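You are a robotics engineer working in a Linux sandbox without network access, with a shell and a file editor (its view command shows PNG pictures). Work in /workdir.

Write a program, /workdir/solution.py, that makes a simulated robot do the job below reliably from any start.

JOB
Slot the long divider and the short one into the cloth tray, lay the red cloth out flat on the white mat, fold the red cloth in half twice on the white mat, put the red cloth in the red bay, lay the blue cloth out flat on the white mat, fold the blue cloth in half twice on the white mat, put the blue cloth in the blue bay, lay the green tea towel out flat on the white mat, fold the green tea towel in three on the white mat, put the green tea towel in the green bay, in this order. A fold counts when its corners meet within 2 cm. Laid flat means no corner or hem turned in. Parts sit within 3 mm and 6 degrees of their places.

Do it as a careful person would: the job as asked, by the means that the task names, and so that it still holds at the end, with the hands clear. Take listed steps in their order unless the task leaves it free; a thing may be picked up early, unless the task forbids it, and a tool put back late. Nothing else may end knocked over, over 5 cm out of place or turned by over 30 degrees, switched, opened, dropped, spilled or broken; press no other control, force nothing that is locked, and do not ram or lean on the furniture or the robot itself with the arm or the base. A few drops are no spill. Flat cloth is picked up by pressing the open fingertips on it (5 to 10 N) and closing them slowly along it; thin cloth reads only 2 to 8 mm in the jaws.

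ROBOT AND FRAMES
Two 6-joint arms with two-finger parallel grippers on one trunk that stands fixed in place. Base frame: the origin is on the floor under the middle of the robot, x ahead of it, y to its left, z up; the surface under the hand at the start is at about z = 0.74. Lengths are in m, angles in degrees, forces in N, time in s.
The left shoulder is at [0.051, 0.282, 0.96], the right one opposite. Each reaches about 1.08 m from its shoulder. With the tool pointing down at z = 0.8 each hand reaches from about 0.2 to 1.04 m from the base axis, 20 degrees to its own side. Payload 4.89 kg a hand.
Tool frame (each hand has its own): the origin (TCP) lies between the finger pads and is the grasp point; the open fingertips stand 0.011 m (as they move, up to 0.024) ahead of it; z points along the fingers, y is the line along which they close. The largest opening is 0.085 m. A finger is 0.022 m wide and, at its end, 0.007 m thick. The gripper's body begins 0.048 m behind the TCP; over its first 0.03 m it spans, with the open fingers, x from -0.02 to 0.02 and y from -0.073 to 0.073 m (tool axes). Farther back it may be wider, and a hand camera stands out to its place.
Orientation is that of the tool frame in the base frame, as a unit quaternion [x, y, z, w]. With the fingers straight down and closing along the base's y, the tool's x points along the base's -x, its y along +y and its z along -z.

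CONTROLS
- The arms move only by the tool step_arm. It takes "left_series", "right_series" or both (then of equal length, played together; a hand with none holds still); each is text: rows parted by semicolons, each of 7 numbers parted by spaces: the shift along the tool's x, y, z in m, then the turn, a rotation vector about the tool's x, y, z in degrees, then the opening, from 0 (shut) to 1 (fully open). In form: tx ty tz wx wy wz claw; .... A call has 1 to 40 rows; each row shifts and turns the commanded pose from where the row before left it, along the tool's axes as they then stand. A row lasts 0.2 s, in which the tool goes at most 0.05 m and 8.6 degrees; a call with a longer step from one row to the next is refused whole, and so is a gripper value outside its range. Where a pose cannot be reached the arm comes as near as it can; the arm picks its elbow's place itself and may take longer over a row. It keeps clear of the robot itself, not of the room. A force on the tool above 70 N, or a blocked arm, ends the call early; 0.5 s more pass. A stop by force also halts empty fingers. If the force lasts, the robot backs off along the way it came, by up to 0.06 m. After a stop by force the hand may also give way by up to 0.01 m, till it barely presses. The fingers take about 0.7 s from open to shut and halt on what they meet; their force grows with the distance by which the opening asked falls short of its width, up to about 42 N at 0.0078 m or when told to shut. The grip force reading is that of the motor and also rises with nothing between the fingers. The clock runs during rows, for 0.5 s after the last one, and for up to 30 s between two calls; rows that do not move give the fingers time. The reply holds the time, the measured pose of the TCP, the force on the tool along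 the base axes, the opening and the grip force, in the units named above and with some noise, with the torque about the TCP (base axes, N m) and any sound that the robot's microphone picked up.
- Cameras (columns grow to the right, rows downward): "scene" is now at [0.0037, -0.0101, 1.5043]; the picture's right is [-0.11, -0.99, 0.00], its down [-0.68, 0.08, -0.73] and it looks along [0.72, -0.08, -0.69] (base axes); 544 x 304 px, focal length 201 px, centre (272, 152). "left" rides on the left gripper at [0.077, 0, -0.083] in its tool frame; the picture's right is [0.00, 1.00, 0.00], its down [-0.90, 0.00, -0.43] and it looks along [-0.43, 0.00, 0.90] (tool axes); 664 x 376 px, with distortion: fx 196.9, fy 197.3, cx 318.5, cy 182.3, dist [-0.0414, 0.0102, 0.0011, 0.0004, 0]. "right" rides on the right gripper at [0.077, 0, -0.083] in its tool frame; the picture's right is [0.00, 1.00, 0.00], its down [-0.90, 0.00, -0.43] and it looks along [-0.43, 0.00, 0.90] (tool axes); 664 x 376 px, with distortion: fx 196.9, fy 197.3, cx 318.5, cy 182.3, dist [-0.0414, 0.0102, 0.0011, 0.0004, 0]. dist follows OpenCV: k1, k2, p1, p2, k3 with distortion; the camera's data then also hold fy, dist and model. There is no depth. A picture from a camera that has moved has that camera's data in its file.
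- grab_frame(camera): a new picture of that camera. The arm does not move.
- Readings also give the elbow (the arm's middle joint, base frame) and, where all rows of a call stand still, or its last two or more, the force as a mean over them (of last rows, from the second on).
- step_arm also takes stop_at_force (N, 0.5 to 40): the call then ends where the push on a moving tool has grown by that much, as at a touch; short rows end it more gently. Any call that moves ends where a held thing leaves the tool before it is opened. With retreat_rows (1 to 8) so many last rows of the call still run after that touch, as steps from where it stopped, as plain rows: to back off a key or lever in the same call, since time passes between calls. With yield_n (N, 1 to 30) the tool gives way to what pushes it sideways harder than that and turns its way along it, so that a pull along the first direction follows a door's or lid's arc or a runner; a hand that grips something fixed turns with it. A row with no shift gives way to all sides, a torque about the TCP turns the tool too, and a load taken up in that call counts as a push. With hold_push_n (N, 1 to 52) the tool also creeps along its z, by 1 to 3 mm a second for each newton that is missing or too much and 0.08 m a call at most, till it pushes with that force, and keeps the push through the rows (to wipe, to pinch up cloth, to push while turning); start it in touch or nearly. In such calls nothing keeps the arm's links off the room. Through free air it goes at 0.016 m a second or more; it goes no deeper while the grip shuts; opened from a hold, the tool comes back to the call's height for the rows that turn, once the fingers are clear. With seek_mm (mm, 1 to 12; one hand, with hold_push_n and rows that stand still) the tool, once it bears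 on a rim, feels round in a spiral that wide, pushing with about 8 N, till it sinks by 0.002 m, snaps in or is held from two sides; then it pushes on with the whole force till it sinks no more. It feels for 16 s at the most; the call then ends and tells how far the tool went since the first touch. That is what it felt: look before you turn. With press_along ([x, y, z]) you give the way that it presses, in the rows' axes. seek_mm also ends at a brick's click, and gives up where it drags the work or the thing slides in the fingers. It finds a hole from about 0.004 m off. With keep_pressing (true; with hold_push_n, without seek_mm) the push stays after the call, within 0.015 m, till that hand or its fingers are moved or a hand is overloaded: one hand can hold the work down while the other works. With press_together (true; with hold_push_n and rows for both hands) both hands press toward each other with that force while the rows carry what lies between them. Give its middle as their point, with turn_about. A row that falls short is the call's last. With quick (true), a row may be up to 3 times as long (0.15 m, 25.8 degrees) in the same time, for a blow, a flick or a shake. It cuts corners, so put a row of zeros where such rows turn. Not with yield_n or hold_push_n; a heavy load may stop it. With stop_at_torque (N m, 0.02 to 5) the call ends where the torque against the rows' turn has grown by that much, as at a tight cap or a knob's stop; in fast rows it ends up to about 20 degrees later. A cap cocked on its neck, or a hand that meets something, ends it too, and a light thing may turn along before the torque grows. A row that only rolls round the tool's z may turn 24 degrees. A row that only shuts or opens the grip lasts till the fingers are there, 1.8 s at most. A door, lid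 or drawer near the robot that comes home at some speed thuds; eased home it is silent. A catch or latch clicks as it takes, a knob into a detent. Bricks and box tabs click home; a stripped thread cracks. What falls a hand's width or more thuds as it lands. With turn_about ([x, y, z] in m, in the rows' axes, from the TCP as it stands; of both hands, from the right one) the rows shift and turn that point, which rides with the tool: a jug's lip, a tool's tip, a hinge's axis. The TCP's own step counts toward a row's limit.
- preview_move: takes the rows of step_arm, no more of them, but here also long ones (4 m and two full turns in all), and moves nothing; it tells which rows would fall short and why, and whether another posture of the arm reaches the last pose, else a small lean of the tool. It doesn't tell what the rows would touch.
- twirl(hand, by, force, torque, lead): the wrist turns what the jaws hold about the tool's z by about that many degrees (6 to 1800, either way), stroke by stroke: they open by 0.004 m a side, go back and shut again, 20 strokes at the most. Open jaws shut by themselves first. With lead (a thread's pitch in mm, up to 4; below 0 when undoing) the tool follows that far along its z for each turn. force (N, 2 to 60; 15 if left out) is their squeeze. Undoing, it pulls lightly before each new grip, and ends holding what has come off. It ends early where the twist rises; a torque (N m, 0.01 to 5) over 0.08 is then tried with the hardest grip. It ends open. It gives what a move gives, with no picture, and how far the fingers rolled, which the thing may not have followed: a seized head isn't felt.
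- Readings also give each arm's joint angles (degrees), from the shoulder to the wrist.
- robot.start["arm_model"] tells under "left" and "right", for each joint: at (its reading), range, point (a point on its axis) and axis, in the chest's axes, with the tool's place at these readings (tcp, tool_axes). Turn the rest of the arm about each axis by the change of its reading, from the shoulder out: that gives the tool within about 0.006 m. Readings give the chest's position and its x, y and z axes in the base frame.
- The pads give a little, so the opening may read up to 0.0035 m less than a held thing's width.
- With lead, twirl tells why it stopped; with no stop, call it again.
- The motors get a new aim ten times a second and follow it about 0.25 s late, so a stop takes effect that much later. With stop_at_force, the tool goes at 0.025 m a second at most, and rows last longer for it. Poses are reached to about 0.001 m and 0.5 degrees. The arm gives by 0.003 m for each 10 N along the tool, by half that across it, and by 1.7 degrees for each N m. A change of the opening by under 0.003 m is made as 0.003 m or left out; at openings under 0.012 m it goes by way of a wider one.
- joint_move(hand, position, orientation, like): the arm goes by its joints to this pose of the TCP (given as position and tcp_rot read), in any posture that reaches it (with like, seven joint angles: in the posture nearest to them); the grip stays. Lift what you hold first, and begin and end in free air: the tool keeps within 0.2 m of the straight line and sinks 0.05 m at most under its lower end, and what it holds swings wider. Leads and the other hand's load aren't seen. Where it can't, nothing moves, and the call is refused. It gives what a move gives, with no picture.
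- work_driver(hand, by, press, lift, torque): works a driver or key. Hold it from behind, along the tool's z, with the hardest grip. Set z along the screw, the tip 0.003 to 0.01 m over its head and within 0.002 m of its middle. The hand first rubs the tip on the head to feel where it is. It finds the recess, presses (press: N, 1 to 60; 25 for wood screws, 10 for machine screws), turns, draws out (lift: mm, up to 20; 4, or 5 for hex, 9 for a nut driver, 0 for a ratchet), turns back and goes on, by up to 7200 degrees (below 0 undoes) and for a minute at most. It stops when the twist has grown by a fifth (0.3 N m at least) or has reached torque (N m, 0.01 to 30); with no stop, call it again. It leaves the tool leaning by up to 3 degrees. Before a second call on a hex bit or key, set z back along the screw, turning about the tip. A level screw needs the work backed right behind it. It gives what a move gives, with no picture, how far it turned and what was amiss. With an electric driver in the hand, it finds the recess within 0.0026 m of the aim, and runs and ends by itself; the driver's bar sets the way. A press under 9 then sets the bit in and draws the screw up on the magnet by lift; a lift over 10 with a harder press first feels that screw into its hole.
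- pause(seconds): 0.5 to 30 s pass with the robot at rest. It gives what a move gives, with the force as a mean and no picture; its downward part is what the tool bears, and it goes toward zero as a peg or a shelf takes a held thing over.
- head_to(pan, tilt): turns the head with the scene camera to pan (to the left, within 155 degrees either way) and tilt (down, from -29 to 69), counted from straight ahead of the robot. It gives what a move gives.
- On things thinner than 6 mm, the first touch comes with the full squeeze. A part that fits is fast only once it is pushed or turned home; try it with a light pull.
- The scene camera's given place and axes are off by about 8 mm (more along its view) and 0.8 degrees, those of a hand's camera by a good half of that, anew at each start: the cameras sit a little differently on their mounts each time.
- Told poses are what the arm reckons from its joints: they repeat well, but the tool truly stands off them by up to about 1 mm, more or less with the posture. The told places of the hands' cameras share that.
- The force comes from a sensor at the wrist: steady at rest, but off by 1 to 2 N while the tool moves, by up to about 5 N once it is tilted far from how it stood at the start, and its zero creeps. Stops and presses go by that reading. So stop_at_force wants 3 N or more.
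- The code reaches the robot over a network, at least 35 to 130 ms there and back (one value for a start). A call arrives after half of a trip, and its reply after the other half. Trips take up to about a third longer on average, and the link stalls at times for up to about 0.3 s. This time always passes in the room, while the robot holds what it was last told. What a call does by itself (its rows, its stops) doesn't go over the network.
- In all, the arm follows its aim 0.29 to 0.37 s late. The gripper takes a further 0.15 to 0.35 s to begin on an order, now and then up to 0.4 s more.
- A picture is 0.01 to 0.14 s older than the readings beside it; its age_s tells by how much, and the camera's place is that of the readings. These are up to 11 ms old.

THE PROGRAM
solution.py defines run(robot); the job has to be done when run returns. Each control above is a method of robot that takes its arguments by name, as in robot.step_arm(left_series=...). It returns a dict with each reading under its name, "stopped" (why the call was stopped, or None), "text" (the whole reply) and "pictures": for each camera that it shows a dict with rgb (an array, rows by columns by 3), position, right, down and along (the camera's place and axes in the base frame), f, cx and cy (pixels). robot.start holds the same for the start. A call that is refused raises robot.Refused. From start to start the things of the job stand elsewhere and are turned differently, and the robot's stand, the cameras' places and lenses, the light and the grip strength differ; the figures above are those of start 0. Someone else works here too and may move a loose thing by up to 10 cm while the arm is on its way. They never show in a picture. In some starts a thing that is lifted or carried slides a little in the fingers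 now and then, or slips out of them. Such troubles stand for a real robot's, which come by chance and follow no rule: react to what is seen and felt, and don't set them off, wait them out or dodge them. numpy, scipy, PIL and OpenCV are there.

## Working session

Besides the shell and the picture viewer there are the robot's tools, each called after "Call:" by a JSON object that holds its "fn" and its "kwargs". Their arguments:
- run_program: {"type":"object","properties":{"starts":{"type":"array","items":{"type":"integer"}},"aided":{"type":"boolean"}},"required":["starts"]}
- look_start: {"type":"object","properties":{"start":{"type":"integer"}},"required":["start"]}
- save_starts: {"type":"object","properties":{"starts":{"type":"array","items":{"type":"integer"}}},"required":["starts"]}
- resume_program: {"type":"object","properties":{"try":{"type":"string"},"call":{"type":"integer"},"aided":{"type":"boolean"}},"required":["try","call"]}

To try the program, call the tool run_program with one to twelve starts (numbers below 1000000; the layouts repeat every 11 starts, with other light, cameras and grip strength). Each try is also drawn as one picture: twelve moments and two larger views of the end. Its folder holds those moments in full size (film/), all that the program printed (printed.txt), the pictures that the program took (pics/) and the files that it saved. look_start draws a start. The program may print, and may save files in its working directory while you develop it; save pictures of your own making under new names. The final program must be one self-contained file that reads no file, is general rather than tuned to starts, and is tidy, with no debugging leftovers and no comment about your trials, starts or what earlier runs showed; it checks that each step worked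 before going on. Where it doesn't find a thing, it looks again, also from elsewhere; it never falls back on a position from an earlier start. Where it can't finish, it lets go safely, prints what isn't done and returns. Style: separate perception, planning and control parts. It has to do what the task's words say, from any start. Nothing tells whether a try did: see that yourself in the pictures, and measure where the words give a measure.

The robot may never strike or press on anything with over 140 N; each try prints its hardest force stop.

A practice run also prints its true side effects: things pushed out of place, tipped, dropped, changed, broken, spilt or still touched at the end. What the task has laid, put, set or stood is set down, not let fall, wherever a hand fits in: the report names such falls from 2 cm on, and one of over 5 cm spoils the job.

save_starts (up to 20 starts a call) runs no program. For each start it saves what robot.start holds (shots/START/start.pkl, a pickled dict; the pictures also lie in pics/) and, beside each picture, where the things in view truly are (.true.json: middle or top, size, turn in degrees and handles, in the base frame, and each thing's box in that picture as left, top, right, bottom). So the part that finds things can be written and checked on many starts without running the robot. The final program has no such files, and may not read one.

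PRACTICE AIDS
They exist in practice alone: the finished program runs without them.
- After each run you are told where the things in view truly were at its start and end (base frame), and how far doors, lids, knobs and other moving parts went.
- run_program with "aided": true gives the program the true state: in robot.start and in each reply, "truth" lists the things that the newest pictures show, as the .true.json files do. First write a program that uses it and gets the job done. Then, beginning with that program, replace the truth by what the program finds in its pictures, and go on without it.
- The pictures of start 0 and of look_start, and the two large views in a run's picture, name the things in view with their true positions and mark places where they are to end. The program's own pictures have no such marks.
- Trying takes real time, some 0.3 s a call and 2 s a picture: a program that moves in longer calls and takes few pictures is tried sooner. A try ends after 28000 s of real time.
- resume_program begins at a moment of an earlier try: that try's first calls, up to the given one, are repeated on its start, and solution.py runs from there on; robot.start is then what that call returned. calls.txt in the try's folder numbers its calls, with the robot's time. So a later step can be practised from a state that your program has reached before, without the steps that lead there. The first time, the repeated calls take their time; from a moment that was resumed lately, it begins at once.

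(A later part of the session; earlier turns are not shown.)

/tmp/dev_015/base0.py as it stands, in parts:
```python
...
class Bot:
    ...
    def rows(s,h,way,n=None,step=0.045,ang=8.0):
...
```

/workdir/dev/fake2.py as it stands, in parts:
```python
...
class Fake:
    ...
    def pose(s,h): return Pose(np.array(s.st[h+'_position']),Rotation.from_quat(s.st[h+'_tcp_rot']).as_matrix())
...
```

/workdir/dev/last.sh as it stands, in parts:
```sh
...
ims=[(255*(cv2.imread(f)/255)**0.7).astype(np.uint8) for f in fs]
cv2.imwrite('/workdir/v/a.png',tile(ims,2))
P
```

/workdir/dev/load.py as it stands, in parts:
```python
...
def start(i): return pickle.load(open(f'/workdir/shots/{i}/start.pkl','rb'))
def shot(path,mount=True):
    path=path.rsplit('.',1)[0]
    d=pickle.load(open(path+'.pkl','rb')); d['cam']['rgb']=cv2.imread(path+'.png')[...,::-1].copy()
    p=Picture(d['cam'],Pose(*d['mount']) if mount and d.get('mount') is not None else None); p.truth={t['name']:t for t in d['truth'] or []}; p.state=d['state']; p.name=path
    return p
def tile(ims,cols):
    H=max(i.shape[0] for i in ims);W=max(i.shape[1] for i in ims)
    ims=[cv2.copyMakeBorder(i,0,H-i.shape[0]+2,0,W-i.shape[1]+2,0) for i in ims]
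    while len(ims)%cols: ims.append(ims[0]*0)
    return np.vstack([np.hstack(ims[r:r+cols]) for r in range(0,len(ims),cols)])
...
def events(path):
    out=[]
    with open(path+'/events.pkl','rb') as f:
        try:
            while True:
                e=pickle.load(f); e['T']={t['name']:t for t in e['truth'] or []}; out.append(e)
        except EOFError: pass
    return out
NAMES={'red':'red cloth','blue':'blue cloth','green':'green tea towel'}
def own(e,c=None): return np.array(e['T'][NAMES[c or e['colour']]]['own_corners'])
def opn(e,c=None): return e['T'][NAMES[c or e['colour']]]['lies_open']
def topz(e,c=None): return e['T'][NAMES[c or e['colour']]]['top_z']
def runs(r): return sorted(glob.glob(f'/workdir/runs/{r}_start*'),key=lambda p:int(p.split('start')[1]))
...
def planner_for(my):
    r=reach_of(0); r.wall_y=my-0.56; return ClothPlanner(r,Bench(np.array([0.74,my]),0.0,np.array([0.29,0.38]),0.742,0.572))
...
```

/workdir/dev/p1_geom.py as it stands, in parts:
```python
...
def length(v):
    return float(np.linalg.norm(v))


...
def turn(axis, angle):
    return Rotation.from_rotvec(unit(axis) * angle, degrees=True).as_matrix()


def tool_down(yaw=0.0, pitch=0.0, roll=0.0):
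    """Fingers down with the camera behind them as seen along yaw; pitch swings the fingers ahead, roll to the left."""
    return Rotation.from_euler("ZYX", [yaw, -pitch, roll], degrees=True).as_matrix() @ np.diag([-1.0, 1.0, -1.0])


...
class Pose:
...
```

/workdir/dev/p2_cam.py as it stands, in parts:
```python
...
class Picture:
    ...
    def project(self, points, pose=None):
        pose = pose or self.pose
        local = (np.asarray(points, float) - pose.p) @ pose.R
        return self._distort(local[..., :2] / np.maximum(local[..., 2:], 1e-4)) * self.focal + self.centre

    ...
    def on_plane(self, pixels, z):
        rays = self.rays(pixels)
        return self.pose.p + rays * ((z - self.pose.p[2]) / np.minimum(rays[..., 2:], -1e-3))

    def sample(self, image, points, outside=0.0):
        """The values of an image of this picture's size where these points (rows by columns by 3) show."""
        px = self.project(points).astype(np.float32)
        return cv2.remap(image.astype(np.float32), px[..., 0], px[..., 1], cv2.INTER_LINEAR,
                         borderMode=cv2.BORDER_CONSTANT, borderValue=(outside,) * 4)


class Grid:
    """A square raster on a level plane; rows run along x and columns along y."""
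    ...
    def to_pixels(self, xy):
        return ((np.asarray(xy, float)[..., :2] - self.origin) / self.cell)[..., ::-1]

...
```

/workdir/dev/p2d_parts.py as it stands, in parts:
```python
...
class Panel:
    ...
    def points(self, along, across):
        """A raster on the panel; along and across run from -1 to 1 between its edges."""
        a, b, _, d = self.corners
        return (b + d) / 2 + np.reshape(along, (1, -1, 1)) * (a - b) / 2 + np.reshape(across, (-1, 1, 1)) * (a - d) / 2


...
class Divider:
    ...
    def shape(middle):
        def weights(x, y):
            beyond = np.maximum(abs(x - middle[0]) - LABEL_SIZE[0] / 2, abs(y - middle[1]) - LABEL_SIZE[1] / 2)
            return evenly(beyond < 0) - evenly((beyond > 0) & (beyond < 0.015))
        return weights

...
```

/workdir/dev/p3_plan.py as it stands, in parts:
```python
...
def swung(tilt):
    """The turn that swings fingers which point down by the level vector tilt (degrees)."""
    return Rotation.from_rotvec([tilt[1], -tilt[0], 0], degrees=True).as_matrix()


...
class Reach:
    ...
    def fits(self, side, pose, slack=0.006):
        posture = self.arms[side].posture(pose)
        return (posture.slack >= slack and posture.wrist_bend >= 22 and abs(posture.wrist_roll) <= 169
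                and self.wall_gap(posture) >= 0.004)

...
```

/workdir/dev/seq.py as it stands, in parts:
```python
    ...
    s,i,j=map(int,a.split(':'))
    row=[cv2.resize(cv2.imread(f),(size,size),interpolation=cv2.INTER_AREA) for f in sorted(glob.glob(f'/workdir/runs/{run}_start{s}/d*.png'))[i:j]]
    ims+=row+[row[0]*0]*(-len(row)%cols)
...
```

```bash
cd /workdir; cat > dev/folds.py <<'EOF'
# folds.py RUN : one line per fold attempt
import sys
exec(open('/workdir/dev/load.py').read())
def pairs(c,stage,sq):
    d=lambda i,j:int(1000*length(c[i]-c[j]))
    if stage==1 and sq: return min([d(0,1),d(2,3)],[d(1,2),d(3,0)],key=sum)
    if stage==1: return sorted([d(0,1),d(1,2),d(2,3),d(3,0)])
    return sorted(d(i,j) for i in range(4) for j in range(i))[::-1][:1]+[max(int(1000*length((c[i]-c[j])[:2])) for i in range(4) for j in range(i))]
IM=[]
for r in runs(sys.argv[1]):
    E=events(r); line=None
    for e in E:
        if e['ev']=='flat':
            if line: print(line)
            col=e['colour']; c=own(e); stage=0; sq=col!='green'
            line=f"{r.split('start')[1]:>3} n{e['n']:<4}{col[0]} open{opn(e)} z{int(1000*(c[:,2].max()-0.742))}/{int(1000*(topz(e)-0.742))}"; live=True; want=False
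        elif line and live:
            if e['ev']=='plan' and e['what'] in('fold','stow'): want=e['what']; line+=' |'+want[0].upper()
            elif e['ev']=='plan': live=False
            elif e['ev']=='pinch': line+=' p'+'/'.join(f'{1000*v:.1f}' for v in e['open'].values() if v<0.03)
            elif e['ev'] in('view','bay') and want and NAMES[col] in e['T']:
                c=own(e,col); o=opn(e,col); stage=0 if o>0.8 else 1 if o>0.36 or not sq else 2
                line+=f" n{e['n']} o{o} {pairs(c,stage,sq) if stage else ''} t{int(1000*(topz(e,col)-0.742))}"; want=False
    if line: print(line)
EOF
python3 dev/folds.py 031
```

```text
  0 n208 r open0.95 z12/13 |F p2.0/2.0 n216 o0.49 [18, 11] t20 |F p2.3 n224 o0.49 [16, 9] t18 |F p2.3 n232 o0.49 [17, 9] t17 |F p2.0 n240 o0.49 [16, 9] t18 |F p2.6 n248 o0.48 [14, 9] t24
  0 n371 r open0.95 z13/13 |F p2.0/2.0 n379 o0.49 [18, 10] t16 |F p3.3 n388 o0.27 [48, 48] t22
  0 n510 r open0.95 z12/12 |F p2.3/2.0 n518 o0.47 [12, 16] t24 |F p3.6 n527 o0.25 [24, 23] t50 |S p6.9 n540 o0.24 [28, 26] t36
  0 n591 b open0.92 z2/14 |F p2.0/2.0 n599 o0.5 [20, 13] t22
  2 n312 r open0.94 z15/15 |F p2.4/6.7 n321 o0.68 [97, 214] t28
  2 n341 r open0.94 z22/22 |F p2.4/2.4 n349 o0.48 [11, 22] t24 |F p2.4 n357 o0.49 [11, 25] t26 |F p3.1 n366 o0.26 [42, 21] t39 |S p6.0 n379 o0.23 [34, 27] t37
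  2 n422 b open0.92 z15/15 |F p2.4/2.9 n430 o0.47 [17, 21] t21 |F p3.6 n439 o0.27 [45, 39] t25
  2 n526 b open0.92 z20/20 |F p2.4/2.4 n534 o0.48 [16, 20] t21 |F p3.1 n543 o0.27 [41, 33] t27
  2 n629 b open0.93 z10/11 |F p2.4/2.9 n637 o0.48 [22, 13] t23 |F p3.1 n646 o0.27 [36, 35] t27
  3 n293 r open0.94 z14/14 |F p2.3/2.3 n301 o0.49 [20, 20] t19 |F p2.3 n310 o0.49 [22, 22] t19 |F p2.3 n318 o0.49 [21, 22] t19 |F p2.7 n327 o0.49 [21, 22] t19 |F p2.7 n335 o0.48 [21, 21] t26
  3 n516 r open0.95 z12/14 |F p2.7/2.3 n524 o0.49 [15, 15] t17 |F p3.4 n533 o0.26 [32, 25] t32 |S p3.4 n546 o0.26 [58, 55] t57
  4 n238 r open0.95 z3/14 |F p2.1/2.1 n246 o0.49 [22, 17] t18 |F p2.4 n254 o0.48 [22, 17] t18 |F p2.8 n262 o0.48 [23, 17] t17 |F p5.3 n272 o0.28 [53, 53] t25
  4 n450 r open0.93 z12/13 |F p2.1/2.1 n458 o0.5 [24, 13] t22 |F p3.2 n468 o0.25 [45, 42] t30 |S p5.6 n481 o0.23 [35, 35] t34
  4 n504 b open0.93 z16/16 |F p2.4/2.1 n512 o0.49 [4, 13] t17 |F p2.8 n520 o0.49 [3, 10] t16 |F p2.8 n528 o0.49 [2, 8] t15 |F p3.2 n537 o0.26 [23, 21] t18 |S p5.9 n551 o0.24 [15, 8] t27
  4 n645 g open0.95 z12/15 |F p2.1/2.4 n653 o0.39 [117, 130, 221, 228] t18
  5 n183 r open0.96 z17/17 |F p2.4/2.4 n191 o0.5 [44, 10] t16 |F p2.0 n200 o0.5 [43, 10] t16 |F p2.0 n208 o0.49 [42, 10] t17 |F p2.0 n216 o0.49 [43, 10] t17 |F p2.4 n225 o0.5 [42, 10] t17
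  5 n411 r open0.96 z7/9 |F p2.0/2.4 n419 o0.49 [11, 8] t18 |F p2.4 n428 o0.49 [16, 11] t20 |F p3.3 n437 o0.29 [61, 61] t27
  7 n179 r open0.96 z16/16 |F p2.5/2.5 n187 o0.48 [16, 8] t21 |F p3.6 n196 o0.26 [33, 22] t32 |S p6.5 n209 o0.24 [27, 26] t34
  7 n284 b open0.94 z16/16 |F p2.5/2.5 n292 o0.49 [36, 33] t24 |F p7.6 n301 o0.26 [178, 178] t53
  7 n400 b open0.91 z17/17 |F p2.9/2.5 n408 o0.49 [11, 42] t25 |F p3.2 n417 o0.28 [56, 56] t35
  7 n639 b open0.95 z18/18 |F p2.5/2.5 n647 o0.48 [19, 22] t28 |F p3.6 n656 o0.26 [56, 51] t34 |S p8.4 n670 o0.25 [47, 43] t29
  8 n241 r open0.95 z12/12 |F p2.3/2.3 n249 o0.5 [6, 9] t14 |F p2.6 n257 o0.49 [8, 10] t18 |F p7.3 n266 o0.26 [33, 33] t28 |S p3.3 n279 o0.24 [57, 56] t45
  8 n380 b open0.97 z12/12 |F p2.0/2.3 n388 o0.49 [5, 5] t16 |F p3.6 n398 o0.26 [21, 21] t30 |S p4.3 n412 o0.27 [57, 57] t42
  8 n631 g open0.93 z13/14 |F p2.3/2.0 n639 o0.39 [126, 139, 224, 230] t28
  9 n206 r open0.95 z5/13 |F p2.4/2.4 n214 o0.49 [6, 8] t16 |F p3.6 n223 o0.26 [34, 33] t33 |S p9.7 n236 o0.24 [57, 57] t34
  9 n278 b open0.98 z11/11 |F p2.0/2.0 n286 o0.51 [9, 20] t11 |F p3.6 n295 o0.26 [52, 52] t22 |S p5.6 n309 o0.25 [46, 46] t31
  9 n442 g open0.94 z16/16 |F p2.0/2.0 n466 o0.41 [141, 141, 234, 235] t17
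  9 n635 g open0.93 z18/18 |F p2.0/2.0 n659 o0.36 [112, 116, 219, 232] t22
 10 n224 r open0.95 z3/11 |F p1.9/2.4 n232 o0.5 [10, 10] t16 |F p1.9 n240 o0.49 [8, 11] t18 |F p2.7 n248 o0.48 [7, 12] t20 |F p3.2 n257 o0.27 [31, 31] t28 |S p8.4 n270 o0.26 [35, 35] t36
 10 n359 b open0.94 z19/19 |F p1.9/1.9 n367 o0.49 [20, 13] t21 |F p2.4 n375 o0.48 [18, 9] t24 |F p2.7 n383 o0.49 [17, 8] t24 |F p8.4 n392 o0.42 [17, 8] t35
 10 n462 b open0.91 z13/14 |F p1.9/2.4 n470 o0.44 [9, 19] t37 |F p4.1 n479 o0.24 [41, 38] t37 |S p3.5 n493 o0.23 [43, 36] t41
 10 n571 g open0.95 z19/19 |F p1.9/1.9 n579 o0.4 [110, 138, 230, 234] t17
 10 n721 g open0.96 z9/17 |F p1.6/1.9 n729 o0.4 [124, 140, 235, 236] t20
 18 n189 r open0.94 z6/11 |F p2.2/2.2 n197 o0.49 [13, 6] t15 |F p3.3 n207 o0.27 [22, 22] t22 |S p7.0 n220 o0.23 [76, 76] t38
 18 n419 r open0.93 z7/13 |F p2.2/2.2 n427 o0.48 [25, 16] t20 |F p3.3 n436 o0.26 [32, 32] t34 |S p4.4 n449 o0.24 [42, 42] t39
 18 n525 b open0.95 z17/17 |F p2.2/2.2 n533 o0.49 [2, 29] t21 |F p5.6 n543 o0.26 [31, 20] t32 |S p4.8 n557 o0.23 [34, 20] t32
 18 n613 g open0.94 z14/15 |F p2.2/2.2 n622 o0.38 [107, 146, 234, 236] t16
 19 n212 r open0.95 z7/11 |F p2.3/2.3 n220 o0.51 [4, 2] t15 |F p3.1 n229 o0.28 [33, 32] t22 |S p8.6 n242 o0.25 [31, 31] t37
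 20 n292 r open0.96 z5/12 |F p2.2/2.5 n301 o0.51 [12, 12] t14 |F p3.2 n311 o0.27 [31, 31] t29 |S p6.5 n325 o0.24 [20, 16] t34
 20 n522 b open0.92 z13/14 |F p2.5/2.9 n530 o0.49 [23, 17] t28 |F p2.9 n539 o0.48 [24, 16] t28 |F p3.6 n549 o0.27 [34, 28] t41 |S p4.3 n563 o0.27 [56, 54] t32
 20 n736 g open0.94 z5/13
 20 n765 g open0.93 z6/13
 20 n793 g open0.93 z6/13
```

```bash
cd /workdir; cat > dev/fpics.py <<'EOF'
# fpics.py RUN SIZE start:n,n,n ...  top views at these call numbers with true corners
import sys
exec(open('/workdir/dev/load.py').read())
run,size=sys.argv[1],int(sys.argv[2]); rows=[]
for a in sys.argv[3:]:
    s,ns=a.split(':'); r=f'/workdir/runs/{run}_start{s}'; E=events(r); row=[]
    for n in map(int,ns.split(',')):
        e=next(e for e in E if e['n']==n and e['ev'] in('view','bay')); c=own(e)
        fs=[f for k in (n,n-1) for f in glob.glob(r+f'/g{k:04d}_*.png')]; ps=[shot(f) for f in fs]; m=np.array(e['T'][NAMES[e['colour']]]['centre'])
        p=min(ps,key=lambda p:length((p.pose.p-m)[:2])); half=0.2 if opn(e)>0.8 else 0.15 if opn(e)>0.33 else 0.1
        g=Grid(m,half,2*half/size); im=p.sample(p.rgb,g.points(0.748)); im=(255*(np.clip(im,0,255)/255)**0.7).astype(np.uint8)[...,::-1].copy()
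        for k,q in enumerate(c):
            px=tuple(int(v) for v in g.to_pixels(p.on_plane(p.project(q),0.748))); cv2.circle(im,px,3,(0,255,255),-1); cv2.putText(im,f'{k}:{int(1000*(q[2]-0.742))}',(px[0]+3,px[1]-3+10*(k%2)),0,0.38,(0,0,0),1)
        cv2.putText(im,f'{s} n{n}',(3,14),0,0.5,(0,0,0),1); row.append(im)
    rows.append(row)
w=max(map(len,rows)); cv2.imwrite('/workdir/v/a.png',tile(sum((r+[r[0]*0]*(w-len(r)) for r in rows),[]),w))
EOF
python3 dev/fpics.py 031 300 9:206,214,223,236 8:380,388,398,412 9:278,286,295,309 19:212,220,229,242 5:183,191,411,437
```

```text
(no output)
```

View /workdir/v/a.png

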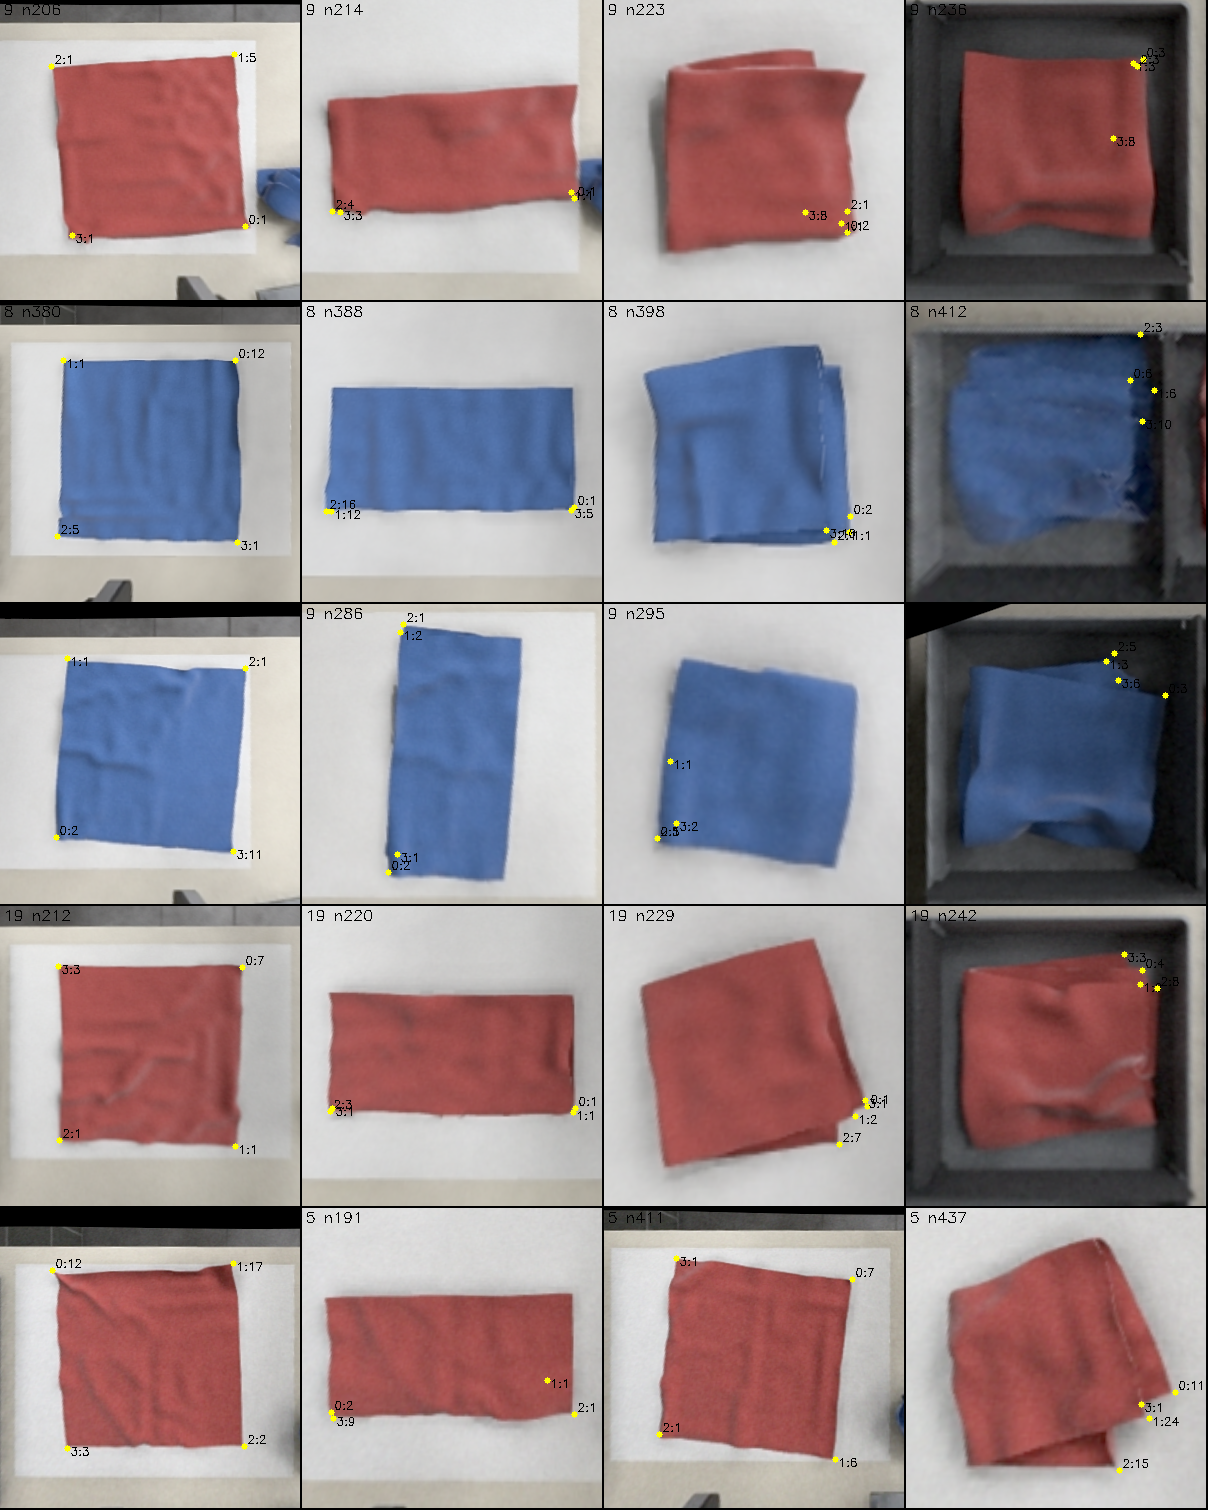

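```bash
cd /workdir; cat > /tmp/t10.py <<'EOF'
exec(open('/workdir/dev/load.py').read())
st=start(0); print(json.dumps({k:st['arm_model']['left'][k] for k in ('at','range')}))
for my in (-0.03,-0.08,-0.18,-0.28,-0.33,-0.38):
  r=planner_for(my).reach
  for span in (0.21,0.09):
    out=[]
    for s,sg in (('left',1),('right',-1)):
        row=f'{s[0]}:'
        for flip in (90,-90):
            for splay in (-15,0,15,30,45):
                res=[]
                for phi,x,z in ((5,0.49,0.741),(5,0.545,0.741),(45,0.58,0.82),(80,0.67,0.86),(100,0.775,0.77),(120,0.775,0.77),(135,0.775,0.77)):
                    R=swung((90-phi,0))@turn([1,0,0],-sg*splay)@tool_down(flip)
                    res.append(r.fits(s,Pose(np.array([x,my+sg*span/2,z]),R)))
                row+=' '+''.join('+' if v else '.' for v in res)
            row+=' |'
        out.append(row)
    if span>0.2: print(my,span,out[0],'\n          ',out[1])
R=swung((85,0))@turn([1,0,0],-30)@tool_down(90); print(R[:,2], R[:,0])
EOF
python3 /tmp/t10.py; python3 dev/fpics.py 031 330 4:645,653 8:631,639 9:635,659 10:571,579 10:721,729 18:613,622 >/dev/null; python3 - <<'EOF'
import cv2,numpy as np
a=cv2.imread('/workdir/v/a.png'); h=a.shape[0]//2; cv2.imwrite('/workdir/v/a.png',np.hstack([a[:h],a[h:]]))
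EOF
```

```text
{"at": [3.72, 17.8, 0.0, 80.59, 98.36, 90.02, 3.69], "range": [[-170.0, 170.0], [-95.0, 112.0], [0.0, 0.0], [2.0, 164.0], [-66.0, 273.0], [-170.0, 170.0], [-175.0, 175.0]]}
-0.03 0.21 l: +++++.. ++++++. ++++++. +++++++ +++++++ | +++++.. ++++++. ++++++. +++++++ +++++++ | 
           r: ++++++. ++++++. ++++++. +++++++ +++++++ | ++++++. ++++++. ++++++. +++++++ +++++++ |
-0.08 0.21 l: +++++.. +++++.. ++++++. ++++++. +++++++ | +++++.. +++++.. ++++++. ++++++. +++++++ | 
           r: ++++++. ++++++. ++++++. +++++++ +++++++ | ++++++. ++++++. ++++++. +++++++ +++++++ |
-0.18 0.21 l: .+++... +++++.. +++++.. ++++++. +++++++ | .+++... +++++.. +++++.. ++++++. +++++++ | 
           r: ++++++. ++++++. +++++++ +++++++ ..+++++ | ++++++. ++++++. +++++++ +++++++ ..+++++ |
-0.28 0.21 l: ..++... ++++... ++++... +++++.. ++++++. | ..++... ++++... ++++... +++++.. ++++++. | 
           r: +++++++ +++++++ +++++++ ..+++++ ..+++++ | +++++++ +++++++ +++++++ ..+++++ ..+++++ |
-0.33 0.21 l: ..++... ++++... ++++... +++++.. +++++.. | ..++... ++++... ++++... +++++.. +++++.. | 
           r: +++++++ +++++++ .++++++ ..+++++ ..+++++ | +++++++ +++++++ .++++++ ..+++++ ..+++++ |
-0.38 0.21 l: ..+.... ++++... ++++... ++++... +++++.. | ..+.... ++++... ++++... ++++... +++++.. | 
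           r: +++++++ +++++++ ..++++. ..+++++ ..+++++ | +++++++ +++++++ ..++++. ..+++++ ..+++++ |
[ 0.863 -0.5   -0.075] [-0.498 -0.866  0.044]
```

View /workdir/v/a.png

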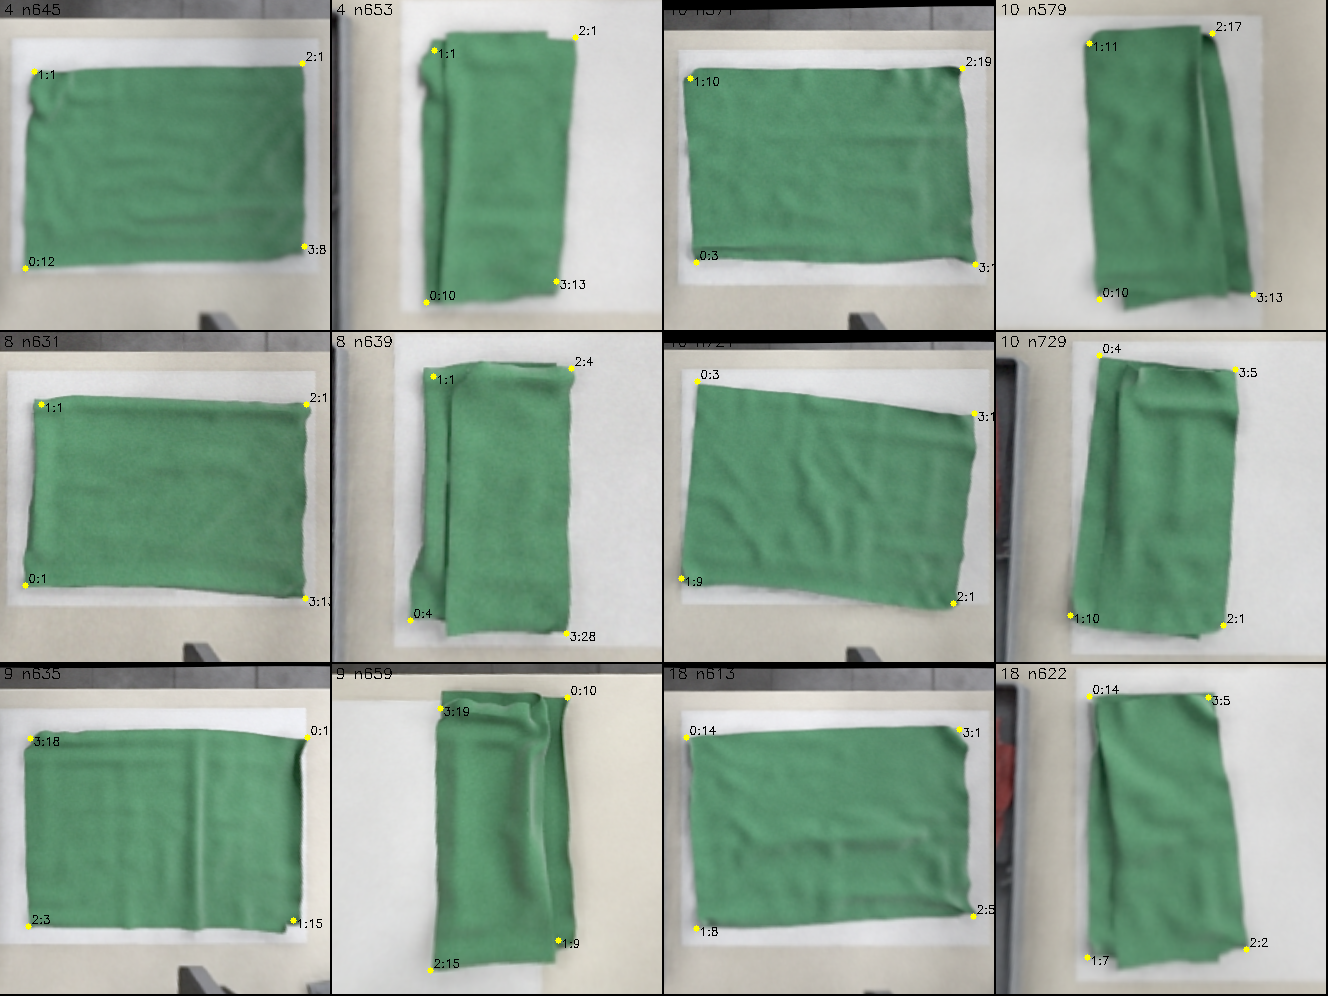

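```bash
cd /workdir; ls dev; wc -l dev/p*.py; ls runs | tail -15
```

```text
base0.py
build.sh
dbg.py
devlib.py
draw.py
ed.py
fake.py
fake2.py
folds.py
fpics.py
kin.py
last.sh
load.py
mkset.py
mont.py
old_p2b.py
old_p3b.py
old_p5.py
p0_head.py
p1_geom.py
p2_cam.py
p2b_cloth.py
p2c_bench.py
p2d_parts.py
p3_plan.py
p3a_parts.py
p3b_cloth.py
p3c_moves.py
p3d_strategy.py
p4_ctl.py
p4b_mover.py
p4c_parts.py
p5_cloth.py
p6_job.py
pstat.py
res.sh
rows.py
seq.py
sum.sh
t1.py
t2.py
x10.py
x11.py
x12.py
x13.py
x14.py
x15.py
x16.py
x17.py
x18.py
x2.py
x3.py
x4.py
x5.py
x6.py
x7.py
x8.py
x9.py
xc.py
xf.py
xv.py
    26 dev/p0_head.py
   150 dev/p1_geom.py
    90 dev/p2_cam.py
   171 dev/p2b_cloth.py
   139 dev/p2c_bench.py
   253 dev/p2d_parts.py
   125 dev/p3_plan.py
   199 dev/p3a_parts.py
   135 dev/p3b_cloth.py
   346 dev/p3c_moves.py
   107 dev/p3d_strategy.py
    95 dev/p4_ctl.py
    86 dev/p4b_mover.py
   289 dev/p4c_parts.py
   304 dev/p5_cloth.py
    28 dev/p6_job.py
    26 dev/pstat.py
  2569 total
028_start9
029_start3
030_start3
031_start0
031_start10
031_start18
031_start19
031_start2
031_start20
031_start3
031_start4
031_start5
031_start7
031_start8
031_start9
```

```bash
cd /workdir; cat dev/p0_head.py dev/p1_geom.py dev/p3_plan.py
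```

```text
"""Slots two dividers into a tray, then spreads, folds and stows three cloths with a two-armed robot.

The file has five parts: geometry, perception, planning, control and the job itself.
Lengths are in metres and angles in degrees, in the robot's base frame.
"""
import itertools
from dataclasses import dataclass

import cv2
import numpy as np
from scipy import ndimage, optimize
from scipy.spatial.transform import Rotation

SIDES = ("left", "right")
UP = np.array([0.0, 0.0, 1.0])
MAX_OPENING = 0.085
CAMERA_PLACE = np.array([0.077, 0.0, -0.083])       # a hand's camera in its tool frame


class Setback(Exception):
    """A step did not work; it may be tried again."""


class Impasse(Setback):
    """A step cannot be done, and trying again would only do harm."""


# ======================================================================================
# Geometry
# ======================================================================================

def other_side(side):
    return SIDES[side == "left"]


def unit(v):
    v = np.asarray(v, float)
    return v / (np.linalg.norm(v, axis=-1, keepdims=True) + 1e-12)


def length(v):
    return float(np.linalg.norm(v))


def at_height(xy, z):
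    return np.array([xy[0], xy[1], z], float)


def heading(angle):
    """The level unit vector at this angle from the base's x axis."""
    return np.array([np.cos(np.radians(angle)), np.sin(np.radians(angle)), 0.0])


def bearing(v):
    return float(np.degrees(np.arctan2(v[1], v[0])))


def wrap(angle, period=360.0):
    return (angle + period / 2) % period - period / 2


def left_of(v):
    """A plane vector turned by a quarter turn anticlockwise."""
    return np.array([-v[1], v[0]])


def turn(axis, angle):
    return Rotation.from_rotvec(unit(axis) * angle, degrees=True).as_matrix()


def tool_down(yaw=0.0, pitch=0.0, roll=0.0):
    """Fingers down with the camera behind them as seen along yaw; pitch swings the fingers ahead, roll to the left."""
    return Rotation.from_euler("ZYX", [yaw, -pitch, roll], degrees=True).as_matrix() @ np.diag([-1.0, 1.0, -1.0])


def finger_reach(claw):
    """How far the fingertips stand ahead of the TCP at this opening."""
    return np.sqrt(0.057 ** 2 - (claw * MAX_OPENING / 2 - 0.006) ** 2) - 0.0325


def touch_height(R, claw=0.4):
    """How high the TCP stands over a surface when the fingertips touch it."""
    return finger_reach(claw) * abs(R[2, 2]) + 0.009 * abs(R[2, 0]) + 0.006 * abs(R[2, 1])


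@dataclass
class Pose:
    p: np.ndarray
    R: np.ndarray

    def __matmul__(self, other):
        if isinstance(other, Pose):
            return Pose(self.p + self.R @ other.p, self.R @ other.R)
        return np.asarray(other, float) @ self.R.T + self.p

    def inverse(self):
        return Pose(-self.R.T @ self.p, self.R.T)

    def shifted(self, shift):
        return Pose(self.p + shift, self.R)

    def raised(self, height):
        return self.shifted(height * UP)

    def backed(self, distance):
        return self.shifted(-distance * self.R[:, 2])

    def angle_to(self, other):
        return float(np.degrees(np.arccos(np.clip((np.trace(self.R.T @ other.R) - 1) / 2, -1, 1))))

    def towards(self, other, share):
        spin = Rotation.from_matrix(self.R.T @ other.R).as_rotvec()
        return Pose(self.p + share * (other.p - self.p), self.R @ Rotation.from_rotvec(share * spin).as_matrix())


@dataclass
class Posture:
    """How an arm stands: the reach it has to spare, its wrist angles and a hull of balls round its links."""
    slack: float
    wrist_bend: float
    wrist_roll: float
    balls: np.ndarray
    radii: np.ndarray


class ArmModel:
    """Closed-form posture of a six-joint arm with three parallel middle axes, elbow up."""

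    HAND_BALLS = np.array([[0, 0, -0.25, 0.048], [0, 0, -0.20, 0.045], [0, 0, -0.15, 0.045], [0, 0, -0.10, 0.042],
                           [0.075, 0, -0.10, 0.03], [0, 0.035, -0.055, 0.025], [0, -0.035, -0.055, 0.025],
                           [0, 0, -0.01, 0.02]])

    def __init__(self, model, chest):
        points, axes = np.array(model["point"]) + chest, np.array(model["axis"])
        across = unit(axes[1])

        def in_plane(v):
            return length(v - across * (v @ across))

        self.base = points[0]
        self.upper = in_plane(points[3] - points[1])
        self.fore = in_plane(points[4] - points[3])
        self.offset = float((points[5] - self.base) @ across)
        self.wrist = abs(float((points[6] - points[5]) @ axes[5]))
        self.hand = abs(float((np.array(model["tcp"]) + chest - points[5]) @ axes[6]))

    def posture(self, pose):
        axis = pose.R[:, 2]
        centre = pose.p - self.hand * axis
        out = (centre - self.base)[:2]
        swing = np.arctan2(out[1], out[0]) - np.arcsin(np.clip(self.offset / max(length(out), 1e-6), -1, 1))
        ahead = np.array([np.cos(swing), np.sin(swing), 0.0])
        across = np.array([-ahead[1], ahead[0], 0.0])
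        link = np.cross(axis, across)
        bend = float(np.degrees(np.arcsin(min(1.0, length(link)))))
        link = unit(link)
        knuckle = centre - self.wrist * link
        forearm_end = knuckle - self.offset * across
        r, z = (forearm_end - self.base) @ ahead, forearm_end[2] - self.base[2]
        span = np.hypot(r, z)
        lift = np.arctan2(z, r) + np.arccos(
            np.clip((self.upper ** 2 + span ** 2 - self.fore ** 2) / (2 * self.upper * span), -1, 1))
        elbow = self.base + self.upper * (np.cos(lift) * ahead + np.sin(lift) * UP)
        roll = np.degrees(np.arctan2(np.cross(link, pose.R[:, 0]) @ axis, -link @ pose.R[:, 0]))
        balls = np.vstack([np.linspace(self.base, elbow, 5) + self.offset * across,
                           np.linspace(elbow, forearm_end, 6), knuckle, pose @ self.HAND_BALLS[:, :3]])
        radii = np.r_[[0.075] * 5, 0.075, [0.05] * 4, 0.068, 0.06, self.HAND_BALLS[:, 3]]
        slack = min(self.upper + self.fore - span, span - 0.22)
        return Posture(float(slack), bend, float(roll), balls, radii)


def gap_between(a, b):
    """The free distance between two arms' postures."""
    apart = np.linalg.norm(a.balls[:, None] - b.balls[None], axis=2)
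    return float((apart - a.radii[:, None] - b.radii[None]).min())


# ======================================================================================
# Planning
# ======================================================================================

def swung(tilt):
    """The turn that swings fingers which point down by the level vector tilt (degrees)."""
    return Rotation.from_rotvec([tilt[1], -tilt[0], 0], degrees=True).as_matrix()


def tilted(yaw, tilt):
    return swung(tilt) @ tool_down(yaw)


def yaw_and_tilt(R):
    tilt = unit(R[:2, 2]) * np.degrees(np.arccos(np.clip(-R[2, 2], -1, 1)))
    return bearing(-(swung(-tilt) @ R)[:, 0]), tilt


class Reach:
    """Finds poses and ways that the arms can take without meeting each other or the side wall."""

    def __init__(self, arms):
        self.arms = arms
        self.wall_y = -np.inf

    def outward(self, side, p):
        """The bearing of the arm's plane when its hand is over this place."""
        arm = self.arms[side]
        out = (np.asarray(p) - arm.base[:len(p)])[:2]
        return bearing(out) - np.degrees(np.arcsin(np.clip(arm.offset / length(out), -1, 1)))

    def wall_gap(self, posture):
        return float((posture.balls[5:, 1] - posture.radii[5:]).min() - self.wall_y)

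    def fits(self, side, pose, slack=0.006):
        posture = self.arms[side].posture(pose)
        return (posture.slack >= slack and posture.wrist_bend >= 22 and abs(posture.wrist_roll) <= 169
                and self.wall_gap(posture) >= 0.004)

    def lean(self, side, pose, slack=0.012):
        """The pose leant by the least that lets the arm take it, or None."""
        yaw, tilt = yaw_and_tilt(pose.R)
        far = 72 * unit((pose.p - self.arms[side].base)[:2])
        for _ in range(50):
            pose = Pose(pose.p, tilted(yaw, tilt))
            if self.fits(side, pose, slack):
                return pose
            posture = self.arms[side].posture(pose)
            tilt = tilt + 2.0 * (unit(far - tilt) if posture.slack < slack or posture.wrist_bend < 22 else np.array([0, -1]))
            if length(tilt) > 80:
                break
        return None

    def apart(self, poses):
        return gap_between(*(self.arms[s].posture(poses[s]) for s in SIDES))

    def blend(self, side, a, b, share):
        """A pose between two others that keeps the wrist inside its range of roll."""
        (yaw_a, tilt_a), (yaw_b, tilt_b) = yaw_and_tilt(a.R), yaw_and_tilt(b.R)
        out_a, out_b = self.outward(side, a.p), self.outward(side, b.p)
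        yaw_a, yaw_b = out_a + wrap(yaw_a - out_a), out_b + wrap(yaw_b - out_b)
        return Pose(a.p + share * (b.p - a.p), tilted(yaw_a + share * (yaw_b - yaw_a), tilt_a + share * (tilt_b - tilt_a)))

    def way(self, start, goal, clearance=0.0):
        """Way points for the hands in goal from the poses in start, leant where they must be; None if there is no way."""
        count = 1
        for side in goal:
            samples = [self.blend(side, start[side], goal[side], k / 4) for k in range(5)]
            swing = sum(a.angle_to(b) for a, b in zip(samples, samples[1:]))
            count = max(count, int(np.ceil(max(swing / 24, length(goal[side].p - start[side].p) / 0.09))))
        clearance = min(clearance, self.apart(start) - 0.004, self.apart({**start, **goal}) - 0.004)
        points = []
        for k in range(1, count):
            poses = {s: self.lean(s, self.blend(s, start[s], goal[s], k / count), 0.006) for s in goal}
            if None in poses.values() or self.apart({**start, **poses}) < clearance:
                return None
            points.append(poses)
        return points + [dict(goal)]

    def turns(self, start, goal, clearance):
        """A way for both hands together, else for one after the other."""
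        points = self.way(start, goal, clearance)
        for first, second in itertools.permutations(goal, 2):
            if points is None:
                half = {**start, first: goal[first]}
                if self.apart(half) >= clearance:
                    parts = self.way(start, {first: goal[first]}, clearance), self.way(half, {second: goal[second]}, clearance)
                    points = None if None in parts else parts[0] + parts[1]
        return points

    def drawn_back(self, poses, distance):
        """The poses lifted and drawn towards their own shoulders."""
        back = {}
        for side, pose in poses.items():
            home = self.arms[side].base[:2] * [1, 1.3] + [0.25, 0]
            xy = pose.p[:2] + min(distance, length(home - pose.p[:2]) - 0.15) * unit(home - pose.p[:2])
            back[side] = self.lean(side, Pose(at_height(xy, max(pose.p[2], 0.92)), pose.R)) or pose
        return back

    def route(self, start, goal, clearance=0.015):
        """A way from start to goal: straight if that is free, else by way of places nearer the shoulders."""
        points = self.turns(start, goal, clearance)
        for distance in (0.12, 0.25):
            if points is None:
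                stops = [start, self.drawn_back(start, distance), self.drawn_back({**start, **goal}, distance), {**start, **goal}]
                parts = [self.turns(a, b, clearance) for a, b in zip(stops, stops[1:])]
                points = None if None in parts else sum(parts, [])
        return points

    def clear_above(self, side, pose, z):
        """Whether all of the arm but its fingertips stays above this height."""
        posture = self.arms[side].posture(pose)
        return (posture.balls[5:-1, 2] - posture.radii[5:-1]).min() > z

    def viewpoint(self, side, target, bearings, other, distance=0.24, steepness=55):
        """A pose whose camera looks down on the target along the first of these bearings that can be had, or None."""
        for extra, flatter, yaw in itertools.product((0.0, 0.06, 0.14), (0, 10, 20), bearings):
            R = tool_down(yaw, max(0.0, 90 - steepness + flatter - 16))
            sight = tool_down(yaw, 90 - steepness + flatter)[:, 2]
            pose = Pose(target - (distance + extra) * sight - R @ CAMERA_PLACE, R)
            if (self.fits(side, pose, 0.012) and self.clear_above(side, pose, TABLE_Z + 0.1)
                    and pose.p[2] > TABLE_Z + 0.09 and self.apart({side: pose, other_side(side): other}) > 0.035):
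                return pose
        return None
```

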